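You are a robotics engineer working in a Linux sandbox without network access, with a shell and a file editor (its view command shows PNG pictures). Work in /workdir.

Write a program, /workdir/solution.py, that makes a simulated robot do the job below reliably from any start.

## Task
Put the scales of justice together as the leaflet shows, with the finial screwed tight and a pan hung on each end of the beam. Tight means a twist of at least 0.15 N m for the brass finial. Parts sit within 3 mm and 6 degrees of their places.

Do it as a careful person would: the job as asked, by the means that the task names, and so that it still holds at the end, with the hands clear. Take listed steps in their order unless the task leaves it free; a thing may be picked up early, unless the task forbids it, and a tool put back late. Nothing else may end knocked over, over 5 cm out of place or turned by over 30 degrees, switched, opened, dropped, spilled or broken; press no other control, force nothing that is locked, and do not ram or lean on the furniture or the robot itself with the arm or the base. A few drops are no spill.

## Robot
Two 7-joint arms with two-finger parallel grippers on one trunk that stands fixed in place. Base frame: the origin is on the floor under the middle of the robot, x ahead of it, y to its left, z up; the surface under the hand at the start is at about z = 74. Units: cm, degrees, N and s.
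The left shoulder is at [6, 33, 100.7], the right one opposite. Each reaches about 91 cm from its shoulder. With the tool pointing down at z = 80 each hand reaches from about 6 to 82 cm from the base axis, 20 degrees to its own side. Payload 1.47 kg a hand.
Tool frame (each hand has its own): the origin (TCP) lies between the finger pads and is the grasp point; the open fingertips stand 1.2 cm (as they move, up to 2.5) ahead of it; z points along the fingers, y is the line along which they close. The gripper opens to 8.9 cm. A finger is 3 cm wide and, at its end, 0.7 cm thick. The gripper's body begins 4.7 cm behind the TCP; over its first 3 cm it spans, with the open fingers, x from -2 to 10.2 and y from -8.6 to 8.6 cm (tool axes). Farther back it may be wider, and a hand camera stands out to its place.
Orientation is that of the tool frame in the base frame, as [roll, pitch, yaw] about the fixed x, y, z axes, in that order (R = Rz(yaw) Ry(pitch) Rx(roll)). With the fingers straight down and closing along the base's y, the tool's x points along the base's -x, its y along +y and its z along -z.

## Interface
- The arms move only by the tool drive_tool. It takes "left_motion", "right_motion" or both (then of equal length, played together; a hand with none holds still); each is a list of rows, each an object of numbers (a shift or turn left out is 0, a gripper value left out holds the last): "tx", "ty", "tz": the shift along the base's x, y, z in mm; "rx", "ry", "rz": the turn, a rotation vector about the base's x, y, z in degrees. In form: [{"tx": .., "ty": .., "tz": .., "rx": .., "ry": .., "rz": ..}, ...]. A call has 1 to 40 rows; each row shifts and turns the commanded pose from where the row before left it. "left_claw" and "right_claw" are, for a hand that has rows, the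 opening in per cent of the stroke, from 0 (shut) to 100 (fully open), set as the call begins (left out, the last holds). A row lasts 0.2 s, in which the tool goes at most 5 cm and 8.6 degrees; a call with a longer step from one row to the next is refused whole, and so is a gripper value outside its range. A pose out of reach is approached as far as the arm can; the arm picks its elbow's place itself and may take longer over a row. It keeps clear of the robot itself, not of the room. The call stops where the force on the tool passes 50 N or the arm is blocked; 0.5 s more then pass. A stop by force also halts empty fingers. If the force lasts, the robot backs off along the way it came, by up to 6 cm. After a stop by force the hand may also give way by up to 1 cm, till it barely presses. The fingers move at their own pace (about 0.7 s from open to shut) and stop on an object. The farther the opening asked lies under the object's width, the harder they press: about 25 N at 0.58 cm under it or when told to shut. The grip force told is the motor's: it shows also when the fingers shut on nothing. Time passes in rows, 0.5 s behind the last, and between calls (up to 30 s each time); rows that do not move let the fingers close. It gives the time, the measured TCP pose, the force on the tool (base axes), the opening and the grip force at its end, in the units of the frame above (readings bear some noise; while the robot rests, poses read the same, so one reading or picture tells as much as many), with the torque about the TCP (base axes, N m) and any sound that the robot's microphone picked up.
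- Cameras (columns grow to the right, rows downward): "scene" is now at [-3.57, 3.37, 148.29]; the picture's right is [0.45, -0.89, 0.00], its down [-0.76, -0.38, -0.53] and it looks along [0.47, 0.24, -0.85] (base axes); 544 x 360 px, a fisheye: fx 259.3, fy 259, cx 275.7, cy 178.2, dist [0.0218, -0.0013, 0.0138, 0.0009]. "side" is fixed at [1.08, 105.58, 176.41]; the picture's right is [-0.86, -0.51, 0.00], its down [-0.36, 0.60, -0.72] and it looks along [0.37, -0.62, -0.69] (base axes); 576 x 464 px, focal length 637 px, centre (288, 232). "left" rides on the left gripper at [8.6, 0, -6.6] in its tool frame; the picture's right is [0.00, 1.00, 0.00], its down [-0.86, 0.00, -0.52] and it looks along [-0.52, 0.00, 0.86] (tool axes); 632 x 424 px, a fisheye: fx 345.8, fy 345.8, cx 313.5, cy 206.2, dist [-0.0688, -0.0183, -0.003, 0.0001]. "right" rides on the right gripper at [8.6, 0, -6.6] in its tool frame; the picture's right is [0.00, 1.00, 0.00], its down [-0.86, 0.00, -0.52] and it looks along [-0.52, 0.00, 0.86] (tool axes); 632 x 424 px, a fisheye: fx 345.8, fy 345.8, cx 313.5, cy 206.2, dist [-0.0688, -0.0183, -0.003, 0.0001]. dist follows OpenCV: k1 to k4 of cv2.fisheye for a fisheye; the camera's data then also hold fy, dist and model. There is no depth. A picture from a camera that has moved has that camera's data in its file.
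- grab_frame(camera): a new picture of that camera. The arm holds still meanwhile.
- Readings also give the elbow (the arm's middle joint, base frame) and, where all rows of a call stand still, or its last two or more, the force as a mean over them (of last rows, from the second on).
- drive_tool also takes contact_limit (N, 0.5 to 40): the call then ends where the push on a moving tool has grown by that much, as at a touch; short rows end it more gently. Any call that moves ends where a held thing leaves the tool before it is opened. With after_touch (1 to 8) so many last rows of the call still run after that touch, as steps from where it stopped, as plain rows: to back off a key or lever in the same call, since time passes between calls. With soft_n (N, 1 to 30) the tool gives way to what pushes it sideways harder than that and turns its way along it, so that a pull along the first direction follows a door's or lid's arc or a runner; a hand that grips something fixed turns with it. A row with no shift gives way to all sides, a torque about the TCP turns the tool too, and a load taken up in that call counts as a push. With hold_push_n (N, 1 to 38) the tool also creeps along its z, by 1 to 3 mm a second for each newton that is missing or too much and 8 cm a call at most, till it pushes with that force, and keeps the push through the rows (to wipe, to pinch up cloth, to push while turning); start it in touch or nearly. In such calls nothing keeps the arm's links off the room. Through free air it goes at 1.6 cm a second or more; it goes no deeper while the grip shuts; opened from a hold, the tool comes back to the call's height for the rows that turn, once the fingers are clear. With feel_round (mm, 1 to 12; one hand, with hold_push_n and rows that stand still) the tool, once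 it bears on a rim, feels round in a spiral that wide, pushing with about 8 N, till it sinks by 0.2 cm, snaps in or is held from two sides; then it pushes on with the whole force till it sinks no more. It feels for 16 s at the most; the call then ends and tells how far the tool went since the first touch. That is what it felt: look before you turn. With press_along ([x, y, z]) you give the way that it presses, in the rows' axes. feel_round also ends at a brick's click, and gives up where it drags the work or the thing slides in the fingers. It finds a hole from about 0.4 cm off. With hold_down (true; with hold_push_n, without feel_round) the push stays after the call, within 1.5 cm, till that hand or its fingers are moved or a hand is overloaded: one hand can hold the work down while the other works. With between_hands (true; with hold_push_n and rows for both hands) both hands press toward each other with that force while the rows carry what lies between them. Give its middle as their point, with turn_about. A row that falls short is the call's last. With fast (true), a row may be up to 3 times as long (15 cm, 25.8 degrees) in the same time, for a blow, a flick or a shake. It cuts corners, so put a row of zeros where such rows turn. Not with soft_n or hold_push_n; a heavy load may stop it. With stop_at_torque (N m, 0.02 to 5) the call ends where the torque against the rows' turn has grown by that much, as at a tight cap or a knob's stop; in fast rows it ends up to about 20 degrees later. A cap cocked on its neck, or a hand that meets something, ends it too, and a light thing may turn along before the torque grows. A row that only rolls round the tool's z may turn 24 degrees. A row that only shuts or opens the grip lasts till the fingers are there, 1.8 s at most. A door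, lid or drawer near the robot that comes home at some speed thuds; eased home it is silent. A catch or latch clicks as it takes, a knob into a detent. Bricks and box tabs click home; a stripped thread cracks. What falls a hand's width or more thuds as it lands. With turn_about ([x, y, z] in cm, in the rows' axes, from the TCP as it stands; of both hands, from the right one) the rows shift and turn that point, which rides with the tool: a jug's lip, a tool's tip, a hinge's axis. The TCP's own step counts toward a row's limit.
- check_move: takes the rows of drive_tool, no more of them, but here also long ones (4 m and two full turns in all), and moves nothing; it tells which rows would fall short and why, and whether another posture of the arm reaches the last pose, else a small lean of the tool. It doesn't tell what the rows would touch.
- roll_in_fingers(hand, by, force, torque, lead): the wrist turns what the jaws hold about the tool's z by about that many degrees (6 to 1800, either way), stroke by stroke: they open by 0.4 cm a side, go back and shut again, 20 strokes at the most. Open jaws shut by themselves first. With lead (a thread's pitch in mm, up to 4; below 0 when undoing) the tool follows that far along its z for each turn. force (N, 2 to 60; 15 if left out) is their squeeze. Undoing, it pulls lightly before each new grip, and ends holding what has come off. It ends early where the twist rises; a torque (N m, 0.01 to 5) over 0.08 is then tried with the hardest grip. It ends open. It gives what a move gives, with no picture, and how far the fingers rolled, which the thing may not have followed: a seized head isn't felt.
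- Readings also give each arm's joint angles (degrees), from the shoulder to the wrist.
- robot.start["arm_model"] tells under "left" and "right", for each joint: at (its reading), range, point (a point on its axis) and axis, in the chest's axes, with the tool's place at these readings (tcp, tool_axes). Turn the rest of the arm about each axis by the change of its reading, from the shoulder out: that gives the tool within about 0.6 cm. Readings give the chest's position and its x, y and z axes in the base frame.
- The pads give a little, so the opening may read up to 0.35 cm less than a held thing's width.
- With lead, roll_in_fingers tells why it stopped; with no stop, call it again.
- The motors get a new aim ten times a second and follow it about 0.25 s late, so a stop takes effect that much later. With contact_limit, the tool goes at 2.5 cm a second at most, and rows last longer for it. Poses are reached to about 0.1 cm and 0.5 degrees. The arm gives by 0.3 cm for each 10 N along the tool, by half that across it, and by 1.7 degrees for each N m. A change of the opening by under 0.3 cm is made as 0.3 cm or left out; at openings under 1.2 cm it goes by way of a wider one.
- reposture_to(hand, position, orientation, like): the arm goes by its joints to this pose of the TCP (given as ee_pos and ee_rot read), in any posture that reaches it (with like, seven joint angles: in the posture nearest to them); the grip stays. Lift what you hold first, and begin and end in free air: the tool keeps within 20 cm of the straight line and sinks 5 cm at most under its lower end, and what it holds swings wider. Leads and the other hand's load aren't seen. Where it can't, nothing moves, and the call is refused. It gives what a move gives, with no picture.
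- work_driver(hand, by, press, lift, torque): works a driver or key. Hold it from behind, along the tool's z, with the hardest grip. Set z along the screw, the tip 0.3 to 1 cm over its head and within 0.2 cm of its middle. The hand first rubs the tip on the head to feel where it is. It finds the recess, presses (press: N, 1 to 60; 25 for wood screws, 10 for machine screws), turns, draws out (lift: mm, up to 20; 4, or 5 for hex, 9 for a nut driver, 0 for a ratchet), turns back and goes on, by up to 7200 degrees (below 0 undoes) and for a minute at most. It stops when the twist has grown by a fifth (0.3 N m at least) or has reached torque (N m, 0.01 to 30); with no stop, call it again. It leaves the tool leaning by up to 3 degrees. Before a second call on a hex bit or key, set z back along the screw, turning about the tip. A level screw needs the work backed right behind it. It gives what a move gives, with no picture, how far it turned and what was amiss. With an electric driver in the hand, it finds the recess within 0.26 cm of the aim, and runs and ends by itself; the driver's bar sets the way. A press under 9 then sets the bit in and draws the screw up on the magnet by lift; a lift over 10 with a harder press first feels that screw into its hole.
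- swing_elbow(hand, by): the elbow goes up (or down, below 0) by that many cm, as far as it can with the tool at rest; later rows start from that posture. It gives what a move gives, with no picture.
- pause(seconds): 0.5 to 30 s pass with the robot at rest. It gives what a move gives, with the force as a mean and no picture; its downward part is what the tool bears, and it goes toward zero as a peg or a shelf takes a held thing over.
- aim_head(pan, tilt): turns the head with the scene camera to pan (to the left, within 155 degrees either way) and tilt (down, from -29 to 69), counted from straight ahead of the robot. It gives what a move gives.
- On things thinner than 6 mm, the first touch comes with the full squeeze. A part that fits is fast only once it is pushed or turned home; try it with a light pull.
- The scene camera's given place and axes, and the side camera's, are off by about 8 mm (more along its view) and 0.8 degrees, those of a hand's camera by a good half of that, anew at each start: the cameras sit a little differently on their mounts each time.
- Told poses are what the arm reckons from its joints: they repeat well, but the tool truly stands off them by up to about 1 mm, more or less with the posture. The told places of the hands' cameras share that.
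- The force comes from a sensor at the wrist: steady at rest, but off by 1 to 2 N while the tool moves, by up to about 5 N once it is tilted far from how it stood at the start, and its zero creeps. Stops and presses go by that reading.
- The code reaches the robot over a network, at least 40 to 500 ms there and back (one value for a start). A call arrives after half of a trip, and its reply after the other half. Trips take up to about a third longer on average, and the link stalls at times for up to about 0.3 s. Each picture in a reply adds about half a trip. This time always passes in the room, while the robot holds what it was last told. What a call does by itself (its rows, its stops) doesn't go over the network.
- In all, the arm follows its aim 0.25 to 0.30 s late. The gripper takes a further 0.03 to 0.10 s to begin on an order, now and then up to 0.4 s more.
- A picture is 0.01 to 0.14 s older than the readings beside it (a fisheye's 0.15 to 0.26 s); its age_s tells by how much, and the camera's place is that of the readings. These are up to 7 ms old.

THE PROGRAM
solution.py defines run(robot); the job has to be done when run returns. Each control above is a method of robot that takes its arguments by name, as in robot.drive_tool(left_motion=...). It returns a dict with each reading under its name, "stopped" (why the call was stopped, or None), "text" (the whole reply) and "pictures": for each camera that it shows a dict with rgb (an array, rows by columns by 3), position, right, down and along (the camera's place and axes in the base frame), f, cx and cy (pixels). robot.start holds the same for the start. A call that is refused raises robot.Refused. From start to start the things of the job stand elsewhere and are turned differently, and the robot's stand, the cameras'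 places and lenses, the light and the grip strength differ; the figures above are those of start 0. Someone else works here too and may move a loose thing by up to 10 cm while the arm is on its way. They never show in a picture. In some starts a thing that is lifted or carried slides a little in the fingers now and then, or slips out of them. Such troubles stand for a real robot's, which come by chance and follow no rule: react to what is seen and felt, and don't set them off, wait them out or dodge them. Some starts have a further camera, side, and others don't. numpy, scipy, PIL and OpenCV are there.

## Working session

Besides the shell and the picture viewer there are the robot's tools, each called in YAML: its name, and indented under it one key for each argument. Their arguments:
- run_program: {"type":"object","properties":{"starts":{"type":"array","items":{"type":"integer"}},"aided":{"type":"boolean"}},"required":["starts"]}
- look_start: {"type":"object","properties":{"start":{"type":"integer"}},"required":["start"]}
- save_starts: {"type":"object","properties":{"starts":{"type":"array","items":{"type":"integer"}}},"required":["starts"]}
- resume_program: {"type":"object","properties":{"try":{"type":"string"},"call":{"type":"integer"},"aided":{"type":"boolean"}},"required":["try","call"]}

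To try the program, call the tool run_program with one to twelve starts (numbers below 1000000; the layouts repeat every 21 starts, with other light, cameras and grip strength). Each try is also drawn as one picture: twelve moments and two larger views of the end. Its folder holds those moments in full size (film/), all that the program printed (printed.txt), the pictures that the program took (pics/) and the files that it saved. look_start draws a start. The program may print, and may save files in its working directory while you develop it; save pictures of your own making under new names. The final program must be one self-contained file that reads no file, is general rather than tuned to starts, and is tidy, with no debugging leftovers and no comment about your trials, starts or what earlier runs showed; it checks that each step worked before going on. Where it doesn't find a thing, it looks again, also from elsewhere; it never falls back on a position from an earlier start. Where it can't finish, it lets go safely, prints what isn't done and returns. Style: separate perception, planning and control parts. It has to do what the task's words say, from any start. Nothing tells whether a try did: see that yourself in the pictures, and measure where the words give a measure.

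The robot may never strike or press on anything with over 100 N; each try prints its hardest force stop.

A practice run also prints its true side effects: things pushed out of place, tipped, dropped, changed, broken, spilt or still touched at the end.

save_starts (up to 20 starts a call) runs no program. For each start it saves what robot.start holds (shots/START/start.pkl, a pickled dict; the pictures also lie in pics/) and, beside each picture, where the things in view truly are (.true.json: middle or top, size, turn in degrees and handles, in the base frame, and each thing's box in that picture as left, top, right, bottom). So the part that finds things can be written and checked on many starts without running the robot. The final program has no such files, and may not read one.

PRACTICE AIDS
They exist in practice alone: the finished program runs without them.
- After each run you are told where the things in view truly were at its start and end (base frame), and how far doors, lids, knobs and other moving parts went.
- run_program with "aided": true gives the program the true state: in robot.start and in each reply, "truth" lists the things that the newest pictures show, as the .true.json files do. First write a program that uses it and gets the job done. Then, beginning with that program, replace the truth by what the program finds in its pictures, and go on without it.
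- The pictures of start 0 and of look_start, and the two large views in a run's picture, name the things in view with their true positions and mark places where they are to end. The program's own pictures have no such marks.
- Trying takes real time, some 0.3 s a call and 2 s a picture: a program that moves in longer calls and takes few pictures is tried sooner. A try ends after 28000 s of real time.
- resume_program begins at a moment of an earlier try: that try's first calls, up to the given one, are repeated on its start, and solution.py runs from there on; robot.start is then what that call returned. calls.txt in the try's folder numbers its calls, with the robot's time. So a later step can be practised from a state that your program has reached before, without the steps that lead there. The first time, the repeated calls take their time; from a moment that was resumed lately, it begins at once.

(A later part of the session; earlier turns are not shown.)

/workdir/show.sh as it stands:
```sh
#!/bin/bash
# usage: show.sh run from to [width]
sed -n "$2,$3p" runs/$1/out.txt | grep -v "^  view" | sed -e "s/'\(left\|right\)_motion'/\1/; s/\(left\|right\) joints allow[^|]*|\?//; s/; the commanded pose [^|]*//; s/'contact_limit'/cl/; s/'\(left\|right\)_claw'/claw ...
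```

```bash
cd /workdir; cat log.py; ls runs/025_start48 | head -30; grep -n "finial" runs/025_start48/out.txt | head -60 | cut -c1-220
```

```text
# ---- development logging ----
import sys,pickle,time,os,traceback
np.set_printoptions(precision=2,suppress=True,linewidth=200)
def _snap(job):
    sc=job.scene
    return dict(parts=[(p.kind,p.pose,p.perched) for p in sc.parts],mounted=list(sc.mounted),held=sc.held and (sc.held.kind,sc.held.pose),leaflet=sc.leaflet and sc.leaflet.pose,
      cal=(sc.calibration.mean.copy(),sc.calibration.information.copy(),sc.calibrated),fallen=set(sc.fallen),grasp=job.grasp and tuple(job.grasp),tight=job.tight,hand=job.hand)
_call=Hands.call; _TRUTH=[]
def _logged(self,control,**a):
    self.n=getattr(self,'n',0)+1
    try: r=_call(self,control,**a)
    except Trouble as e: print('   #%d REFUSED'%self.n,e); raise
    if r.get('truth') and len([t for t in r['truth'] if t['name']!='leaflet'])==6: _TRUTH[:]=r['truth']
    if control in('pause','grab_frame'): return r
    h=a.get('hand') or ('left' if 'left_motion' in a else 'right')
    o={k:(len(v) if k.endswith('motion') else np.round(v,1).tolist() if k!='hand' else v) for k,v in a.items() if k not in('like','orientation')}
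    extra=' | '.join(l for l in r['text'].split('\n') if l and not l.startswith(('left_','right_','chest','head','time_s','truth','[','{')))[:400] if (r['stopped'] or control!='drive_tool' or 'feel_round' in a) else ''
    print('   #%d t=%.0f %s %s -> p%s r%s F%s T%s w%.2f J%s %s'%(self.n,r['time_s'],control[:5],o,r[h+'_ee_pos'],r[h+'_ee_rot'],r[h+'_contact_force'],r[h+'_wrist_torque'][2],r[h+'_grip_width'],np.round(r[h+'_joint angles']).astype(int).tolist(),extra),flush=True)
    return r
Hands.call=_logged
_picture=Hands.picture
def _pic(self,hand):
    self.last_picture=_picture(self,hand); return self.last_picture
Hands.picture=_pic
_view=Job.view
def _v(self):
    v=_view(self); self.nv=getattr(self,'nv',0)+1
    p=dict(self.hands.last_picture); p['rgb']=cv2.imencode('.png',np.ascontiguousarray(p['rgb']))[1]
    pickle.dump(dict(picture=p,hand=self.hand,tool=self.tool,opening=self.hands.opening(self.hand),state=_snap(self),truth=self.hands.readings.get('truth'),call=self.hands.n),open('view%03d.pkl'%self.nv,'wb'))
    print('  view',self.nv,'call',self.hands.n); return v
Job.view=_v
def _wrap(cls,name,fmt):
    f=getattr(cls,name)
    def g(self,*a,**k):
        t=time.time(); r=f(self,*a,**k); print('  %s (%.1fs) %s'%(name,time.time()-t,fmt(self,a,r)),flush=True); return r
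    setattr(cls,name,g)
def _p(T): return '%s yaw %.1f lean %.1f'%(T[:3,3],heading(T),lean(T))
_wrap(Scene,'survey',lambda s,a,r:'; '.join(p.kind+' '+_p(p.pose) for p in s.parts+[s.leaflet] if p)+' cal %s'%s.calibration.mean)
_wrap(Scene,'search',lambda s,a,r:'; '.join(p.kind+' '+_p(p.pose)+' perched %s fit %.2f'%(p.perched,p.fit) for p in s.parts))
_wrap(Scene,'_confirm',lambda s,a,r:'%s %s %s fit %.2f rise %.2f'%(a[0].kind,r,_p(a[0].pose),a[0].fit,a[0].rise))
_wrap(Scene,'locate_held',lambda s,a,r:'%s in tool %s fit %.2f'%(_p(s.held.pose),(inv(a[0].tool)@s.held.pose)[:3,3],s.held.fit))
_wrap(Scene,'deviation',lambda s,a,r:'%s %s fit %.2f'%(s.mounted[a[0]][0],r is not None and _p(r),_FIT[0]))
_mv=lambda s,a,r: r and '%s cost %.1f %s w%.2f tool %s tilt %.0f -> %s %s'%(a[0].kind,r.cost,r.hand,r.grasp.width,r.tool[:3,3],180-lean(r.tool),'seat' if r.site.rest is None else 'table',_p(r.site.pose))
_wrap(Planner,'choose',_mv); _wrap(Planner,'drag',_mv)
_wrap(Planner,'route',lambda s,a,r:'to %s: %s'%(a[3][:3,3],r is not None and len(r)))
_wrap(Planner,'workable',lambda s,a,r:'%s %s'%(_p(a[0].pose),r))
_wrap(Handler,'lower',lambda s,a,r:'%s over %.2f'%(s.scene.held.kind,r))
_FIT=[0]; _adjust=adjust
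def adjust(bodies,*a,**k):
    _adjust(bodies,*a,**k); _FIT[0]=bodies[0].fit
_print=print
_attempt=Job.attempt
def _att(self,action,*a):
    def act(*a):
        try: action(*a)
        except (ValueError,cv2.error): print('BUG',traceback.format_exc()); raise
    _attempt(self,act,*a)
Job.attempt=_att
def run(robot):
    real=sys.stdout; sys.stdout=open('out.txt','w')
    try: Job(robot).work()
    except Exception: print(traceback.format_exc())
    sys.stdout.close(); sys.stdout=real
    print(' | '.join(l.strip().replace('the ','').replace(' has left fingers',' DROP') for l in open('out.txt') if not l.startswith('  ') and ' sits ' not in l and 'is home' not in l)[:1500])
    if _TRUTH:
        pl=[t for t in _TRUTH if 'plinth' in t['name']][0]; P=inv(shift(*pl['centre'][:2],74)@turn(Z,pl['yaw'])); worst=[0,0]
        for t in _TRUTH:
            k=t['name'].split()[-1]
            if k not in('column','beam','finial','pan'): continue
            c=apply(P,t['centre']); g=(8.5*np.sign(c[0])*(k=='pan'),0,dict(column=8.5,beam=15.2,finial=16.9,pan=11.8)[k])
            worst=np.maximum(worst,[np.linalg.norm(c-g),max(t['tilt'],abs((t['yaw']-pl['yaw']+90)%180-90)*(k in('pan','beam')))])
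        print('VERDICT','OK' if worst[0]<.3 and worst[1]<6 else 'FAIL',worst)
calls.txt
film
film.png
out.txt
pics
printed.txt
solution.py
view001.pkl
view002.pkl
view003.pkl
view004.pkl
view005.pkl
view006.pkl
view007.pkl
view008.pkl
view009.pkl
view010.pkl
view011.pkl
view012.pkl
view013.pkl
view014.pkl
view015.pkl
view016.pkl
view017.pkl
view018.pkl
view019.pkl
view020.pkl
view021.pkl
view022.pkl
view023.pkl
31:  _confirm (0.4s) finial True [79.33 11.99 75.21] yaw -104.6 lean 90.0 fit 0.87 rise 0.00
32:  survey (42.4s) plinth [65.37 21.32 73.98] yaw 158.8 lean 0.0; pan [61.47 -3.26 73.98] yaw -38.3 lean 0.0; pan [56.96 37.13 73.98] yaw -1.3 lean 0.0; beam [71.19 -4.02 73.96] yaw 85.4 lean 0.0; column [46.18 24.52 73
34:  choose (6.1s) finial cost 6.7 left w3.84 tool [79.3  13.98 77.2 ] tilt 15 -> table [ 42.   -13.92  75.21] yaw 90.0 lean 90.0
39:  _confirm (0.1s) finial True [79.26 12.01 75.21] yaw -141.4 lean 90.0 fit 0.63 rise -0.00
49:  lower (3.2s) finial over 0.10
53:  _confirm (0.1s) finial True [ 42.13 -13.94  75.21] yaw -90.4 lean 90.0 fit 0.75 rise 0.00
93:  _confirm (0.1s) finial True [ 42.02 -14.03  75.21] yaw 89.7 lean 90.0 fit 0.81 rise -0.00
94:  survey (7.4s) plinth [65.36 21.34 73.98] yaw 158.8 lean 0.0; pan [61.47 -3.25 73.98] yaw 141.7 lean 0.0; column [57.12 32.4  75.97] yaw -164.0 lean 91.8; beam [71.18 -4.01 73.96] yaw 85.4 lean 0.0; pan [55.69 48.07 
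157:  _confirm (0.1s) finial True [ 42.02 -14.02  75.21] yaw 89.7 lean 90.0 fit 0.81 rise -0.00
158:  survey (5.5s) plinth [65.36 21.34 73.98] yaw 158.8 lean 0.0; pan [61.47 -3.25 73.98] yaw 141.6 lean 0.0; column [47.17  2.96 75.97] yaw 132.9 lean 91.8; beam [71.18 -4.01 73.96] yaw 85.4 lean 0.0; pan [55.67 48.08 
201:  _confirm (0.1s) finial True [ 42.03 -14.03  75.21] yaw 89.7 lean 90.0 fit 0.82 rise -0.00
202:  survey (6.6s) plinth [65.37 21.33 73.98] yaw 158.8 lean 0.0; pan [61.48 -3.25 73.98] yaw 142.0 lean 0.0; beam [71.18 -4.01 73.96] yaw 85.5 lean 0.0; pan [55.68 48.07 73.98] yaw 42.3 lean 0.0; column [43.65 13.16 75
245:  _confirm (0.1s) finial True [ 42.03 -14.02  75.21] yaw 90.2 lean 90.0 fit 0.81 rise -0.00
246:  survey (6.5s) plinth [65.36 21.33 73.98] yaw 158.8 lean 0.0; pan [61.47 -3.25 73.98] yaw -38.2 lean 0.0; column [52.81 24.76 75.97] yaw 1.4 lean 91.8; beam [71.17 -4.   73.96] yaw 85.4 lean 0.0; pan [55.68 48.07 73
285:  _confirm (0.2s) finial True [ 42.06 -14.01  75.21] yaw 89.9 lean 90.0 fit 0.81 rise -0.00
286:  survey (13.1s) plinth [65.36 21.33 73.98] yaw 158.7 lean 0.0; pan [61.48 -3.23 73.98] yaw 141.7 lean 0.0; column [42.05 24.23 75.97] yaw -175.7 lean 91.8; pan [55.69 48.05 73.98] yaw 41.8 lean 0.0; beam [71.19 -3.9
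364:  choose (7.0s) finial cost 9.7 left w2.45 tool [ 42.06 -11.27  77.12] tilt 30 -> table [ 42.   -12.    73.98] yaw 0.0 lean 0.0
369:  _confirm (0.0s) finial True [ 42.09 -13.95  75.21] yaw 88.8 lean 90.0 fit 0.79 rise -0.00
375:the finial has left the fingers
404:  _confirm (0.1s) finial True [ 42.77 -25.24  75.21] yaw 156.7 lean 90.0 fit 0.85 rise -0.00
405:  survey (5.4s) plinth [65.38 21.35 73.98] yaw 158.3 lean 0.0; pan [61.47 -3.26 73.98] yaw -38.5 lean 0.0; pan [55.7  48.09 73.98] yaw -139.0 lean 0.0; finial [ 42.77 -25.24  75.21] yaw 156.7 lean 90.0; leaflet [88.5
406:  choose (4.8s) finial cost 9.6 left w2.45 tool [ 40.22 -24.23  77.12] tilt 30 -> table [ 42.   -12.    73.98] yaw 0.0 lean 0.0
414:  _confirm (0.0s) finial True [ 42.86 -25.08  75.21] yaw 158.3 lean 90.0 fit 0.82 rise -0.00
420:the finial has left the fingers
497:not found: finial
570:not found: finial
643:not found: finial
716:not found: finial
789:not found: finial
862:not found: finial
935:not found: finial
1008:not found: finial
1081:not found: finial
1154:not found: finial
1227:not found: finial
1300:not found: finial
1373:not found: finial
1446:not found: finial
1519:not found: finial
1592:not found: finial
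1665:not found: finial
1738:not found: finial
1811:not found: finial
1884:not found: finial
1957:not found: finial
1961:Not done: finial, tightening, pan, pan, inspection
```

```bash
cd /workdir; ./show.sh 025_start48 32 56 260; echo ...; ./show.sh 025_start48 360 425 260
```

```text
  survey (42.4s) plinth [65.37 21.32 73.98] yaw 158.8 lean 0.0; pan [61.47 -3.26 73.98] yaw -38.3 lean 0.0; pan [56.96 37.13 73.98] yaw -1.3 lean 0.0; beam [71.19 -4.02 73.96] yaw 85.4 lean 0.0; column [46.18 24.52 73.98] yaw 0.0 lean 0.0; finial [79.33 11.99 
  workable (4.4s) [65.37 21.32 73.98] yaw 158.8 lean 0.0 True
  choose (6.1s) finial cost 6.7 left w3.84 tool [79.3  13.98 77.2 ] tilt 15 -> table [ 42.   -13.92  75.21] yaw 90.0 lean 90.0
   #25 t=73 drive {left: 1 claw: 58.9} -> p[58.05 31.94 103.01] r[180.0 -14.8 -90.2] F[0.1 0.0 0.0] w5.21 J[-36 10 34 97 9 75 -95] 
  route (0.1s) to [77.29 14.5  84.93]: 34
   #26 t=77 drive {left: 16} -> p[77.33 14.46 84.94] r[180.0 -15.1 -14.9] F[0.0 -0.1 0.0] w5.21 J[5 51 15 66 -15 49 7] 
  _confirm (0.1s) finial True [79.26 12.01 75.21] yaw -141.4 lean 90.0 fit 0.63 rise -0.00
   #29 t=80 drive {left: 1} -> p[77.45 14.43 84.04] r[180.0 -15.1 -13.9] F[0.2 -0.1 0.1] w5.21 J[6 52 14 66 -15 48 8] 
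   #30 t=84 drive {left: 17 cl: 6.0} -> p[79.2 13.96 77.16] r[180.0 -15.1 -13.9] F[0.1 0.1 0.3] w5.21 J[8 63 13 57 -15 46 8] 
   #31 t=86 drive {left: 1 claw: 0.0} -> p[79.21 13.94 77.17] r[179.9 -15.1 -13.4] F[0.0 -0.1 0.1] w3.79 J[8 63 13 57 -15 46 8] 
  route (0.2s) to [ 42.   -12.    79.77]: 54
   #32 t=91 drive {left: 23} -> p[42.0 -12.04 79.75] r[179.9 0.3 0.2] F[0.1 0.1 -0.8] w3.79 J[36 34 18 102 -13 47 60] 
  locate_held (0.2s) [ 42.03 -13.91  77.9 ] yaw 0.3 lean 89.9 in tool [0.03 1.88 1.91] fit 0.72
   #35 t=94 drive {left: 5 cl: 6.0} -> p[42.01 -12.0 78.65] r[-180.0 0.3 0.2] F[0.0 -0.2 -0.8] w3.79 J[36 35 17 102 -13 46 60] 
   #36 t=97 drive {left: 11 cl: 3.0} -> p[41.97 -12.03 77.21] r[179.9 -0.2 -0.3] F[0.3 -0.3 0.3] w3.79 J[37 36 17 102 -14 44 60]  stopped in row 10 (left hand): the force on the tool changed by as much as was asked
  lower (3.2s) finial over 0.10
   #37 t=98 drive {left: 1 claw: 58.9} -> p[41.97 -12.02 77.21] r[179.9 -0.2 -0.3] F[0.3 0.2 0.3] w5.24 J[37 36 17 102 -14 44 60] 
   #38 t=101 drive {left: 11} -> p[41.99 -12.02 85.23] r[179.9 -0.2 -0.3] F[0.0 -0.1 -0.1] w5.24 J[35 28 19 100 -11 53 58] 
  _confirm (0.1s) finial True [ 42.13 -13.94  75.21] yaw -90.4 lean 90.0 fit 0.75 rise 0.00
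  choose (1.2s) column cost 4.2 left w3.20 tool [46.18 24.52 85.45] tilt 0 -> seat [65.37 21.32 76.98] yaw 158.8 lean 0.0
   #41 t=106 drive {left: 1 claw: 51.7} -> p[41.99 -12.02 85.2] r[179.9 -0.2 -0.3] F[0.0 -0.2 -0.3] w4.63 J[35 28 19 100 -11 53 58] 
  route (0.1s) to [46.18 24.52 93.45]: 41
...
  deviation (0.1s) beam [0.01 0.   0.07] yaw -0.1 lean 0.2 fit 0.86
  _confirm (0.1s) plinth True [65.38 21.38 73.98] yaw 158.0 lean 0.0 fit 0.84 rise 0.07
  deviation (0.1s) beam [0.01 0.   0.08] yaw -0.1 lean 0.2 fit 0.87
the beam sits 0.8 mm and 0.3 degrees from its place
  choose (7.0s) finial cost 9.7 left w2.45 tool [ 42.06 -11.27  77.12] tilt 30 -> table [ 42.   -12.    73.98] yaw 0.0 lean 0.0
   #264 t=625 drive {left: 1 claw: 43.3} -> p[61.52 22.84 98.39] r[-179.7 -29.9 -22.2] F[0.2 0.3 0.1] w3.84 J[-6 0 16 125 14 26 -23] 
  route (0.1s) to [42.07 -7.27 84.05]: 43
   #265 t=630 drive {left: 23} -> p[42.09 -7.33 84.08] r[179.5 30.0 89.7] F[0.3 0.4 0.0] w3.84 J[15 17 31 128 40 20 97] 
  _confirm (0.0s) finial True [ 42.09 -13.95  75.21] yaw 88.8 lean 90.0 fit 0.79 rise -0.00
   #268 t=633 drive {left: 1} -> p[42.21 -7.7 83.21] r[-180.0 30.0 89.0] F[-0.1 0.1 -0.2] w3.84 J[15 19 31 127 39 20 97] 
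   #269 t=637 drive {left: 17 cl: 6.0} -> p[42.27 -11.14 77.19] r[-180.0 30.0 89.0] F[0.2 0.5 0.3] w3.84 J[21 32 29 122 37 11 97] 
   #270 t=638 drive {left: 1 claw: 0.0} -> p[42.28 -11.13 77.19] r[-180.0 30.0 89.0] F[0.3 0.5 0.3] w2.33 J[21 32 29 122 37 11 97] 
  route (0.1s) to [ 40.65 -10.65  79.22]: 42
   #271 t=643 drive {left: 28} -> p[43.25 -10.19 88.63] r[150.1 -42.4 -3.1] F[0.2 0.3 0.4] w0.00 J[86 20 -38 142 -7 -27 48]  heard: thud | stopped in row 21 (left hand): the held thing left the tool
the finial has left the fingers
   #272 t=644 drive {left: 1 claw: 100.0} -> p[43.26 -10.2 88.6] r[150.1 -42.4 -3.2] F[0.4 0.7 0.1] w8.88 J[86 20 -38 142 -7 -28 48] 
  route (0.1s) to [ 58.  40. 103.]: 54
   #273 t=649 drive {left: 21} -> p[57.99 40.06 102.97] r[-180.0 -35.1 0.3] F[0.3 0.6 0.2] w8.88 J[133 15 -143 133 30 27 -31] 
  route (0.1s) to [ 44.  52. 108.]: 45
   #276 t=654 drive {left: 11} -> p[43.99 52.03 108.06] r[179.8 -0.2 0.0] F[0.2 0.6 0.1] w8.88 J[117 13 -148 110 7 81 -33] 
   #277 t=658 repos {'hand': 'left' 'position': [44.0 52.0 108.0]} -> p[44.02 52.0 108.05] r[179.8 -0.1 -0.3] F[0.1 0.4 0.4] w8.88 J[-26 -10 -1 110 0 81 -27] 
  route (0.1s) to [ 58.  24. 103.]: 39
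   #278 t=662 drive {left: 15} -> p[57.95 24.02 102.97] r[-180.0 -14.9 90.5] F[0.1 0.6 0.2] w8.88 J[0 13 19 91 -19 82 112] 
  route (0.1s) to [ 58.  32. 103.]: 58
   #281 t=669 drive {left: 27} -> p[57.95 31.95 102.97] r[-179.9 -14.8 -89.9] F[-0.1 -0.3 0.0] w8.88 J[-34 10 32 97 10 75 -95] 
  route (0.0s) to [ 44.  52. 108.]: 26
   #284 t=674 drive {left: 15} -> p[43.98 51.98 107.98] r[-179.7 0.1 0.1] F[0.1 0.5 0.6] w8.88 J[-45 -11 16 110 3 81 -29] 
   #285 t=676 repos {'hand': 'left' 'position': [44.0 52.0 108.0]} -> p[43.96 52.01 108.01] r[-179.7 0.1 0.1] F[0.2 0.4 0.0] w8.88 J[-31 -11 4 110 0 81 -27] 
  route (0.1s) to [ 58.  -8. 103.]: 44
   #286 t=680 drive {right: 17} -> p[58.0 -7.99 102.97] r[179.9 -35.0 0.1] F[-0.5 0.7 0.7] w8.88 J[2 0 27 119 -30 34 51] 
  route (0.0s) to [ 58.  -6. 103.]: 19
   #289 t=685 drive {right: 12} -> p[57.99 -6.07 103.08] r[-179.9 -12.0 -70.1] F[-0.6 0.6 1.0] w8.88 J[16 26 22 74 -21 86 109] 
  route (0.1s) to [ 58.  -6. 103.]: 56
   #292 t=692 drive {right: 27} -> p[57.98 -5.95 102.99] r[180.0 -15.0 110.2] F[-0.6 1.3 0.7] w8.88 J[-22 34 63 80 -16 79 -73] 
  _confirm (0.5s) plinth True [65.38 21.35 73.98] yaw 158.3 lean 0.0 fit 0.84 rise 0.00
  _confirm (0.5s) pan True [61.47 -3.26 73.98] yaw -38.5 lean 0.0 fit 0.91 rise 0.00
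  _confirm (0.4s) pan True [55.7  48.09 73.98] yaw -139.0 lean 0.0 fit 0.93 rise -0.00
  _confirm (0.1s) finial True [ 42.77 -25.24  75.21] yaw 156.7 lean 90.0 fit 0.85 rise -0.00
  survey (5.4s) plinth [65.38 21.35 73.98] yaw 158.3 lean 0.0; pan [61.47 -3.26 73.98] yaw -38.5 lean 0.0; pan [55.7  48.09 73.98] yaw -139.0 lean 0.0; finial [ 42.77 -25.24  75.21] yaw 156.7 lean 90.0; leaflet [88.5  17.   73.98] yaw 4.5 lean 0.0 cal [ 0.17  
  choose (4.8s) finial cost 9.6 left w2.45 tool [ 40.22 -24.23  77.12] tilt 30 -> table [ 42.   -12.    73.98] yaw 0.0 lean 0.0
  route (0.1s) to [ 44. -52. 108.]: 46
   #295 t=708 drive {right: 18} -> p[43.93 -52.05 107.94] r[-179.9 -0.1 0.1] F[-0.3 1.2 1.0] w8.88 J[-60 -12 30 110 6 81 -32] 
   #296 t=709 repos {'hand': 'right' 'position': [44.0 -52.0 108.0]} -> p[44.02 -51.98 107.98] r[-180.0 0.0 -0.2] F[-0.8 0.9 0.5] w8.88 J[-26 -10 0 110 0 81 -26] 
   #297 t=711 drive {left: 1 claw: 43.3} -> p[44.0 51.99 107.98] r[179.8 0.1 0.1] F[0.4 0.4 0.1] w3.79 J[-31 -10 4 109 1 81 -27] 
  route (0.1s) to [ 36.51 -22.75  84.05]: 74
   #298 t=718 drive {left: 33} -> p[36.45 -22.8 84.11] r[-179.9 30.1 158.4] F[0.0 0.5 0.3] w3.79 J[35 35 36 104 -67 42 -89] 
  _confirm (0.0s) finial True [ 42.86 -25.08  75.21] yaw 158.3 lean 90.0 fit 0.82 rise -0.00
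   #301 t=721 drive {left: 1} -> p[37.02 -22.88 83.23] r[-179.9 30.1 158.4] F[0.1 0.4 0.3] w3.79 J[35 36 35 103 -68 42 -89] 
   #302 t=725 drive {left: 17 cl: 6.0} -> p[40.33 -24.06 77.21] r[-179.9 30.0 158.9] F[0.3 0.5 0.3] w3.79 J[38 47 30 95 -74 39 -87] 
   #303 t=726 drive {left: 1 claw: 0.0} -> p[40.32 -24.06 77.2] r[-179.9 30.0 158.9] F[0.2 0.5 0.4] w2.33 J[38 47 30 95 -74 39 -87] 
  route (0.1s) to [ 40.65 -10.65  79.22]: 39
   #304 t=730 drive {left: 30} -> p[29.67 -24.81 89.04] r[-151.5 -9.9 -147.5] F[-0.1 0.4 0.2] w0.00 J[24 27 43 116 -37 17 -53]  heard: thud | stopped in row 14 (left hand): the held thing left the tool
the finial has left the fingers
  route (0.1s) to [ 44.  52. 108.]: 75
   #305 t=737 drive {left: 31} -> p[44.06 51.97 108.06] r[179.9 0.1 0.1] F[0.5 0.8 0.4] w0.00 J[-32 -10 5 109 1 81 -27] 
   #306 t=738 repos {'hand': 'left' 'position': [44.0 52.0 108.0]} -> p[44.03 51.99 108.05] r[180.0 0.2 0.0] F[0.3 0.2 -0.1] w0.00 J[-26 -10 0 109 0 81 -26] 
   #307 t=739 drive {left: 1 claw: 100.0} -> p[44.02 52.01 108.04] r[180.0 0.2 0.0] F[0.3 0.5 -0.1] w8.88 J[-26 -10 0 109 0 81 -26] 
  route (0.1s) to [ 58.  40. 103.]: 21
```

```bash
cd /workdir; cat src/d_scene.py
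```

```text
# ---------------------------------------------------------------------------
# Perception: finding the parts by their silhouettes
# ---------------------------------------------------------------------------

PARTS = ("plinth", "column", "beam", "finial", "pan", "pan")
FIXED = 1e-6             # the doubt about something that cannot change
PERCHED_DOUBT = (0.4, 0.4, 0.2, 0.06, 0.06, 0.1)

Find = namedtuple("Find", "score fill kind pose")


def colour_of(kind):
    return "marble" if kind == "plinth" else "brass"


class Thing:
    """A part or the leaflet. The plinth carries what is mounted on it, as (kind, offset)."""

    def __init__(self, kind, T, perched=False):
        self.kind, self.pose, self.mounted = kind, T, []
        self.perched = perched   # it need not rest flat on the table
        self.fit = 1.0           # the share of its outline that lay on edges when it was last seen
        self.rise = 0.0          # how much higher it seemed to that camera than it is

    @property
    def pieces(self):
        return [(SHAPES[kind], colour_of(kind), self.pose @ offset)
                for kind, offset in [(self.kind, np.eye(4))] + self.mounted]

    @property
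    def middle(self):
        return apply(self.pose, SHAPES[self.kind].middle)

    @property
    def cloud(self):
        return np.vstack([apply(T, shape.cloud) for shape, _, T in self.pieces])

    def moved(self, motion):
        """A copy, as it would stand after a motion."""
        copy = Thing(self.kind, motion @ self.pose)
        copy.mounted = list(self.mounted)
        return copy

    def body(self, rise=FIXED):
        """A body that may slide and turn on the table, or in all ways if perched. Hung pans are left out."""
        if self.perched:
            return Body(self.pieces, shift(*self.middle), PERCHED_DOUBT)
        spin = FIXED if self.kind in ROUND and abs(self.pose[2, 2]) > 0.9 else 0.2
        pieces = [piece for i, piece in enumerate(self.pieces) if i == 0 or piece[0] is not SHAPES["pan"]]
        return Body(pieces, shift(*self.middle), (1, 1, rise, FIXED, FIXED, spin), grounded=True)


def screens_of(things):
    return [(shape, T) for thing in things for shape, _, T in thing.pieces]


class Clues:
    """What a view says for and against a part, pixel by pixel, leaving out what is known."""

    def __init__(self, view, leaflet, screens=()):
        self.view = view
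        self.clear = view.shows(view.grid) & ~view.behind(*view.fingers)
        if leaflet:
            self.clear &= ~grown(view.behind(SHAPES["leaflet"], leaflet.pose), 4)
        self.explain(screens)

    def explain(self, screens):
        claimed = np.zeros_like(self.clear)
        for shape, T in screens:
            if apply(inv(self.view.pose) @ T, shape.middle)[2] > 0:
                claimed |= self.view.silhouette(shape, T)
        self.free = self.clear & ~grown(claimed, 2)
        maps = {name: layer[::COARSE, ::COARSE] for name, layer in self.view.maps.items()}
        maps["brass"] = np.maximum(maps["brass"], 0.7 * maps["glare"])
        self.table, self.marble = maps["table"] * self.clear, maps["marble"] * self.clear
        self.evidence = {colour: (1.2 * maps[colour] - 0.2) * self.free - 0.8 * self.table
                         for colour in ("brass", "marble")}

    def weigh(self, kind, T):
        """The evidence for a part at this pose, the number of pixels that could give some, and of all its pixels."""
        outlines = self.view.outlines(SHAPES[kind], T)
        corner, stencil = cutout(outlines)
        return [float((window(layer, corner, stencil.shape[::-1]) * stencil).sum())
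                for layer in (self.evidence[colour_of(kind)], self.free)] + [float(stencil.sum())]

    def votes(self, points, plinth):
        """The evidence for brass at each point of a grid, and which points are in plain sight."""
        pixels = self.view.project(points) / COARSE
        layers = np.dstack([self.evidence["brass"] - 0.5 * self.table - 1.3 * self.marble, self.free, self.table])
        votes, free, table = np.moveaxis(self.view.sample(layers.astype(np.float32), pixels), -1, 0)
        seen = self.view.shows(pixels * COARSE) & (free > 0.5)
        unsure, local = seen & (table < 0.5), inv(plinth.pose)
        seen[unsure] = ~SHAPES["plinth"].hides(apply(local, self.view.pose[:3, 3]), apply(local, points[unsure]))
        return votes * seen, seen

    def spots(self, colour, height):
        """Where blobs of a colour lie on the table, if their middles are at this height."""
        count, labels, stats, centres = cv2.connectedComponentsWithStats((self.evidence[colour] > 0.4).astype(np.uint8))
        spots = []
        for label in 1 + np.flatnonzero(stats[1:, cv2.CC_STAT_AREA] >= 20):
            ring = grown(labels == label, 5) & self.free & (labels == 0)
            spot = self.view.cast(centres[label] * COARSE, height)
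            if self.table[ring].sum() > 0.4 * ring.sum() and np.linalg.norm(spot - self.view.pose[:3, 3]) < 75:
                spots.append((stats[label, cv2.CC_STAT_AREA], spot))
        return spots


def cutout(outlines):
    """The corner and the mask of the smallest window round some outlines."""
    points = np.vstack(outlines)
    corner = np.floor(points.min(0)).astype(int)
    return corner, paint(outlines, corner, np.ceil(points.max(0)).astype(int) - corner + 1)


def window(layer, corner, size):
    """A part of a map, with zeros beyond its border."""
    move = np.float32([[1, 0, -corner[0]], [0, 1, -corner[1]]])
    return cv2.warpAffine(layer.astype(np.float32, copy=False), move, tuple(map(int, size)), flags=cv2.INTER_NEAREST)


def slide_match(kind, T, clues, reach, slack):
    """The shift over the table that fits a part best. Views may disagree by slack."""
    shape, step = SHAPES[kind], reach / 12
    span = np.arange(-12, 13) * step
    slides = np.stack(np.meshgrid(span, span, 0), -1)[:, :, 0]
    middle = apply(T, shape.middle)
    total = np.zeros(slides.shape[:2], np.float32)
    for clue in clues:
        moves = np.round((clue.view.project(middle + slides) - clue.view.project(middle)) / COARSE).astype(int)
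        least, most = moves.min((0, 1)), moves.max((0, 1))
        corner, stencil = cutout(clue.view.outlines(shape, T))
        patch = window(clue.evidence[colour_of(kind)], corner + least, most - least + stencil.shape[::-1])
        response = cv2.matchTemplate(patch, stencil.astype(np.float32), cv2.TM_CCORR)
        scores = response[moves[..., 1] - least[1], moves[..., 0] - least[0]]
        total += 0.1 * scores + 0.9 * cv2.dilate(scores, np.ones((1 + 2 * round(slack / step),) * 2))
    return total.max(), shift(*slides[np.unravel_index(total.argmax(), total.shape)]) @ T


def match(kind, poses, clues, slack):
    """The best fit of a part near one of these poses, which share a place on the table."""
    middle = apply(poses[0], SHAPES[kind].middle)
    clues = [clue for clue in clues if clue.view.shows(clue.view.project(middle))]
    if not clues:
        return Find(0, 0, kind, poses[0])
    fits = sorted((slide_match(kind, T, clues, 4.5, slack) for T in poses), key=lambda fit: -fit[0])
    score, T = max((slide_match(kind, T, clues, 1.8, slack) for _, T in fits[:4]), key=lambda fit: fit[0])
    _, free, whole = np.transpose([clue.weigh(kind, T) for clue in clues])
    return Find(score, score / (free.sum() + 1) if (free > 0.5 * whole).any() else 0, kind, T)


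def nudge_match(kind, T, clue, frame, steps):
    """Nudge a pose by ever finer steps (twists in a frame) while its silhouette gains by it."""
    best = clue.weigh(kind, T)[0]
    for scale in (1, 1, 1, 0.5, 0.5, 0.5, 0.25, 0.25, 0.125):
        for step in np.vstack([steps, np.negative(steps)]):
            nudged = frame @ twist(scale * step) @ inv(frame) @ T
            score = clue.weigh(kind, nudged)[0]
            if score > 1.005 * best + 1:
                best, T = score, nudged
    return T


def brass_field(clues, plinth, low, high, step):
    """A grid of points, and how well the views agree that each lies in brass of no known part."""
    points = np.stack(np.meshgrid(*map(np.arange, low, high, [step] * 3), indexing="ij"), -1)
    total, count = 0, 1
    for clue in clues:
        votes, seen = clue.votes(points, plinth)
        total, count = total + votes, count + seen
    return points, total / count


def brass_places(clues, plinth):
    """Where most unknown brass is, low over the table or at any height by the plinth; the likeliest first."""
    table = plinth.pose[2, 3]
    points, field = brass_field(clues, plinth, (24, -52, table + 0.5), (100, 77, table + 20), 1.0)
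    field *= (points[..., 2] < table + 9) | (np.linalg.norm((points - plinth.middle)[..., :2], axis=-1) < 13)
    mass = uniform_filter(np.maximum(field - 0.3, 0), 5, mode="constant")
    for _ in range(3):
        if mass.max() > 0.002:
            place = points[np.unravel_index(mass.argmax(), mass.shape)]
            mass[np.linalg.norm(points - place, axis=-1) < 10] = 0
            yield place


def poses_within(kind, points, field, chains=400):
    """Distinct poses of a part, in any attitude, that lie well inside the brass of a field."""
    shape, chance = SHAPES[kind], np.random.default_rng(0)
    cloud = chance.permutation(shape.cloud)[:90] - shape.middle
    origin, step = points[0, 0, 0], points[1, 1, 1] - points[0, 0, 0]

    def inside(poses):
        return map_coordinates(field, ((apply(poses, cloud) - origin) / step).T, order=1, cval=-1.5).mean(0)

    seeds = points[field >= np.sort(field, axis=None)[-300]]
    poses = pose(Rotation.from_quat(chance.normal(size=(chains, 4))).as_matrix(), chance.choice(seeds, chains))
    scores = inside(poses)
    for scale in np.geomspace(2.0, 0.08, 150):
        sizes = scale * np.r_[1, 1, 1, 1 / np.sqrt(np.var(cloud, 0).sum() - np.var(cloud, 0))]
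        tried = poses @ twist(chance.normal(size=(chains, 6)) * sizes * (chance.random((chains, 6)) < 0.4))
        gains = np.maximum(inside(tried) - scores, 0)
        poses[gains > 0], scores = tried[gains > 0], scores + gains
    found, tree = [], cKDTree(shape.cloud)
    for T in poses[np.argsort(-scores)[:min(120, np.sum(scores > 0))]] @ shift(*-shape.middle):
        if all(tree.query(apply(inv(other) @ T, shape.corners))[0].max() > 0.7 for other in found):
            found.append(T)
    return found[:8]


def stay_heading(T, views, screens, span):
    """A pan's pose turned about its axis, by up to span degrees, till its two thin stays lie on lines in the views."""
    angles = np.arange(-span, span + 1)
    turned, bare = T @ turn(Z, angles), Shape(SHAPES["pan"].solids[:2])
    stays = [(np.linspace(cone.a, cone.b, 24)[2:-2], np.tile(cone.axes[2], (20, 1))) for cone in SHAPES["pan"].solids[2:]]
    points, along = joined(stays)
    points, along = apply(turned, points), apply(pose(turned[:, :3, :3]), along)
    merit = 0
    for view in views:
        eye = view.pose[:3, 3]
        across = unit(np.cross(along, points - eye)) * (0.13 + 0.005 * np.linalg.norm(points - eye, axis=-1, keepdims=True))
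        left, middle, right = (view.sample(view.smooth, view.project(points + side * across)) for side in (-1, 0, 1))
        dark, bright = np.minimum(left, right) - middle, middle - np.maximum(left, right)
        contrast = np.linalg.norm(np.maximum(dark, 0) + 0.4 * np.maximum(bright, 0), axis=-1)
        seen = view.shows(view.project(points))
        for shape, place in [(bare, T), view.fingers] + screens:
            seen &= ~shape.hides(apply(inv(place), eye), apply(inv(place), points.reshape(-1, 3))).reshape(seen.shape)
        merit = merit + (np.sqrt(np.maximum(contrast - 4, 0)) * seen).sum(1)
    merit = np.convolve(merit, (0.7, 1, 0.7), "same")
    return turned[np.argmax(merit * (1 + 0.3 * np.exp(-(angles / 20) ** 2)))] if merit.max() > 50 else T


def fit_near(kind, T, frame, doubt, views, screens):
    """A part fitted close to a pose, and its body. A pan is then turned by its stays and fitted again."""
    bodies = [Body(Thing(kind, T).pieces, frame, doubt) for _ in range(3)]
    for body, reaches in zip(bodies, ((10, 6, 3, 2, 2), (5, 3, 2, 2), (2, 2, 2))):
        adjust([body], views, screens, reaches)
    body = max(bodies, key=lambda body: body.support)
    if kind == "pan":
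        T = stay_heading(body.motion @ T, views, screens, 25)
        body = Body(Thing(kind, T).pieces, frame, doubt)
        adjust([body], views, screens, (2, 2))
    return body.motion @ T, body


def find_leaflet(views, table):
    """The leaflet, by its lower edge: it covers the table behind that, but not before it or beside it."""
    step = 0.5
    spots = np.stack(np.meshgrid(np.arange(60, 104, step), np.arange(-50, 75, step), table, indexing="ij"), -1)[:, :, 0]
    covered, count = 0, 0.5
    for view in views:
        pixels = view.project(spots)
        seen = view.shows(pixels) * view.sample(Clues(view, None).clear.astype(np.float32), pixels / COARSE)
        covered, count = covered + seen * (1 - 2 * view.sample(view.maps["table"], pixels)), count + seen
    span = np.arange(-26, 26.1, step)
    offsets = np.stack(np.meshgrid(span, span, 0, indexing="ij"), -1)[:, :, 0]
    best, leaflet = 0.4, None
    for yaw in np.arange(-30, 31, 1.5):
        depth, aside, _ = np.moveaxis(apply(turn(Z, -yaw), offsets), -1, 0)
        beyond = np.abs(aside) - LEAFLET_WIDTH / 2
        kernel = (np.abs(depth) < 1.5) * np.where(beyond < 0, np.sign(depth), -3.0 * (beyond < 3) * (depth > 0))
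        scores = cv2.filter2D((covered / count).astype(np.float32), -1, kernel / np.abs(kernel).sum(),
                              borderType=cv2.BORDER_CONSTANT)
        if scores.max() > best:
            spot = spots[np.unravel_index(scores.argmax(), scores.shape)]
            best, leaflet = scores.max(), Thing("leaflet", shift(*spot) @ turn(Z, yaw))
    return leaflet


# ---------------------------------------------------------------------------
# Perception: the scene as far as it is known
# ---------------------------------------------------------------------------

GOOD_FIT = 0.4           # the least share of a part's outline that has to lie on edges
SURE_FIT = 0.68          # a fallen part that fits less well than this may be perched
IN_HAND_DOUBT = (0.5, 0.15, 0.5, 0.015, 0.15, 0.04)
IN_HAND_STEPS = np.diag([0.4, 0, 0.4, 0, 0.08, 0])[[0, 2, 4]]


class Scene:
    def __init__(self):
        self.calibration = Calibration()
        self.calibrated = False
        self.leaflet = None
        self.parts = []          # what stands or lies on the table
        self.held = None         # the part in the working hand
        self.mounted = []        # shared with the plinth, and kept while that is lost from sight
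        self.fallen = set()      # kinds that may rest in any way

    @property
    def plinth(self):
        return next((part for part in self.parts if part.kind == "plinth"), None)

    @property
    def missing(self):
        kinds = list(PARTS)
        for kind in [part.kind for part in self.others()] + [kind for kind, _ in self.mounted]:
            kinds.remove(kind)
        return kinds

    def others(self, *things):
        return [part for part in self.parts + [self.held] if part and part not in things]

    def screens(self, thing):
        """All that may cover a thing in a picture, with what is mounted on it."""
        return screens_of(self.others(thing)) + screens_of([thing])[1:]

    def survey(self, views):
        """Find the leaflet and all parts afresh. The first survey also calibrates the cameras."""
        self.parts = []
        self.leaflet = self.leaflet or find_leaflet(views, self.calibration.table)
        for _ in range(3):
            found = self._detect(views)
            if found and not self.calibrated:
                self._calibrate(found, views)
            for thing in found:
                self._confirm(thing, [thing.pose], views)
            self.fallen.update(self.missing)

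    def search(self, views, hints):
        """Look for fallen parts in any attitude, such as on the plinth. Hints are likely (kind, pose) pairs."""
        for part in self.others(self.plinth):
            if part.kind in self.fallen and part.fit < SURE_FIT:
                self.parts.remove(part)
                hints = hints + [(part.kind, part.pose)]
        clues = [Clues(view, self.leaflet) for view in views]
        for kind in self.missing:
            for clue in clues:
                clue.explain(screens_of(self.others(self.plinth)) + screens_of([self.plinth])[1:])
            for place in brass_places(clues, self.plinth):
                low = np.maximum(place - 12, (0, -99, self.calibration.table))
                starts = poses_within(kind, *brass_field(clues, self.plinth, low, place + 12, 0.3))
                starts += [T for hinted, T in hints if hinted == kind and np.linalg.norm(T[:3, 3] - place) < 12]
                near = sorted((view for view in views if view.shows(view.project(place))),
                              key=lambda view: np.linalg.norm(view.pose[:3, 3] - place))[:7]
                if starts and near:
                    self.parts.append(Thing(kind, starts[0], perched=True))
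                    if self._confirm(self.parts[-1], starts, near):
                        break

    def forget(self, thing):
        """Give up what was known of a part; it may have fallen."""
        self.parts = [part for part in self.parts if part is not thing]
        self.held = None if self.held is thing else self.held
        self.fallen.add(thing.kind)

    def update(self, view):
        """Forget the parts that a view shows to be gone, and find them if it shows where they went."""
        clue = Clues(view, self.leaflet)
        for part in list(self.parts):
            if view.shows(view.project(part.middle)):
                clue.explain(self.screens(part))
                score, free, whole = clue.weigh(part.kind, part.pose)
                if free > max(0.4 * whole, 40) and score < 0.05 * free:
                    self.parts.remove(part)
        if self.missing:
            for thing in self._detect([view]):
                self._confirm(thing, [thing.pose], [view])

    def locate(self, thing, views, rise=FIXED):
        """Measure a part closely; it is forgotten if it does not fit."""
        if thing not in self.parts:
            return False
        slid = match(thing.kind, [thing.pose], [Clues(views[-1], self.leaflet, self.screens(thing))], 0).pose
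        starts = [thing.pose, slid] if apart(slid, thing.pose)[0] > 0.4 else [thing.pose]
        return self._confirm(thing, starts, views, rise)

    def locate_plinth(self, views):
        """Measure the plinth closely against this camera, and how far the beam has turned in its play."""
        plinth = self.plinth
        if not self.locate(plinth, views, rise=0.1):
            return False
        for index, (kind, offset) in enumerate(self.mounted):
            deviation = self.deviation(index, views) if kind == "beam" else None
            if deviation is not None:
                self.mounted[index] = kind, offset @ turn(Z, heading(deviation))
                return self._confirm(plinth, [plinth.pose], views, 0.1)
        return True

    def locate_held(self, view):
        """Measure how the held part sits in the fingers."""
        held, screens = self.held, screens_of(self.parts)
        pads = view.tool @ shift(z=1.5)
        nudged = nudge_match(held.kind, held.pose, Clues(view, self.leaflet, screens), pads, IN_HAND_STEPS)
        T, body = max((fit_near(held.kind, start, pads, IN_HAND_DOUBT, [view], screens) for start in (held.pose, nudged)),
                      key=lambda fit: fit[1].support)
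        held.pose, held.fit = T if body.fit >= GOOD_FIT else held.pose, body.fit

    def deviation(self, index, views):
        """How far a mounted part is seen from its seat, as a pose in the seat's frame, or None."""
        kind, offset = self.mounted[index]
        seat = shift(z=self.plinth.rise) @ self.plinth.pose @ offset
        tilt, spin = {"pan": (0.04, 0.2), "beam": (0.01, 0.1)}.get(kind, (0.01, FIXED))
        doubt = (0.05, 0.05, 0.5, tilt, tilt, spin)
        screens = self.screens(self.plinth)
        del screens[index - len(self.mounted)]
        T, body = fit_near(kind, seat, seat @ shift(z=BOSS_BOTTOM * (kind == "pan")), doubt, views,
                           screens + screens_of([self.plinth])[:1])
        return inv(seat) @ T if body.fit > GOOD_FIT else None

    def _calibrate(self, things, views):
        prior = self.calibration.information
        for reaches in ((12, 8, 5, 3), (4, 2, 2)):
            self.calibration.information = prior
            bodies = [thing.body() for thing in things]
            adjust(bodies, views, (), reaches, learn=True)
            for thing, body in zip(things, bodies):
                thing.pose = body.motion @ thing.pose
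        self.leaflet = find_leaflet(views, self.calibration.table) or self.leaflet
        self.calibrated = True

    def _confirm(self, thing, starts, views, rise=FIXED):
        """Fit a part to the edges in the views from the best of some poses, or forget it."""
        screens, fits = screens_of(self.others(thing)), []
        for start in starts:
            thing.pose = start
            for reaches in ((10, 6, 3), (3, 2, 2)):
                body = thing.body(rise)
                adjust([body], views, screens, reaches)
                risen = 0 if thing.perched else (body.motion @ thing.pose - thing.pose)[2, 3]
                thing.pose = shift(z=-risen) @ body.motion @ thing.pose
                if thing.kind == "pan" and reaches[0] > 3:
                    thing.pose = stay_heading(thing.pose, views, screens, 90)
            fits.append((body.support * body.fit, body.fit, risen, thing.pose))
        _, thing.fit, thing.rise, thing.pose = max(fits, key=lambda fit: fit[0])
        if thing.fit < GOOD_FIT:
            self.parts.remove(thing)
        return thing.fit >= GOOD_FIT

    def _detect(self, views):
        """Find what is missing among the blobs that nothing known accounts for."""
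        clues = [Clues(view, self.leaflet) for view in views]
        found = []
        for colour in ("marble", "brass"):
            kinds = [kind for kind in RESTS if colour_of(kind) == colour]
            if not set(kinds) & set(self.missing):
                continue
            for clue in clues:
                clue.explain(screens_of(self.others()))
            spots = [spot for clue in clues for spot in clue.spots(colour, self.calibration.table + 1.5)]
            tried, finds = [], []
            for _, spot in sorted(spots, key=lambda pair: -pair[0])[:30]:
                if all(np.linalg.norm(spot - other) > 2.5 for other in tried):
                    tried.append(spot)
                    finds.append(max(self._readings(kinds, spot, clues), key=lambda find: find.score))
            taken = [part.cloud for part in self.parts]
            for find in sorted(finds, key=lambda find: -find.score):
                thing = Thing(find.kind, find.pose)
                if find.fill > 0.35 and all(cKDTree(cloud).query(thing.cloud)[0].min() > 0.3 for cloud in taken):
                    taken.append(thing.cloud)
                    if find.kind in self.missing:
                        self._enter(thing, clues)
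                        found.append(thing)
        return found

    def _readings(self, kinds, spot, clues):
        """The best fit at a spot of each kind in each of its likely rests."""
        for kind in kinds:
            for attitude, yaws in RESTS[kind][:None if kind in self.fallen else 1 + (kind == "finial")]:
                place = shift(*spot[:2], self.calibration.table) @ turn(Z, np.array(yaws)) @ resting(kind, attitude)
                yield match(kind, place, clues, 0.2 if self.calibrated else 0.8)

    def _enter(self, thing, clues):
        """Take up a found part. The plinth is turned so that what is mounted on it shows."""
        def shown(T):
            return sum(clue.weigh(kind, T @ offset)[0] for kind, offset in self.mounted for clue in clues)

        if thing.kind == "plinth":
            thing.mounted = self.mounted
            thing.pose = max(thing.pose @ symmetries("plinth"), key=shown)
        self.parts.append(thing)
```

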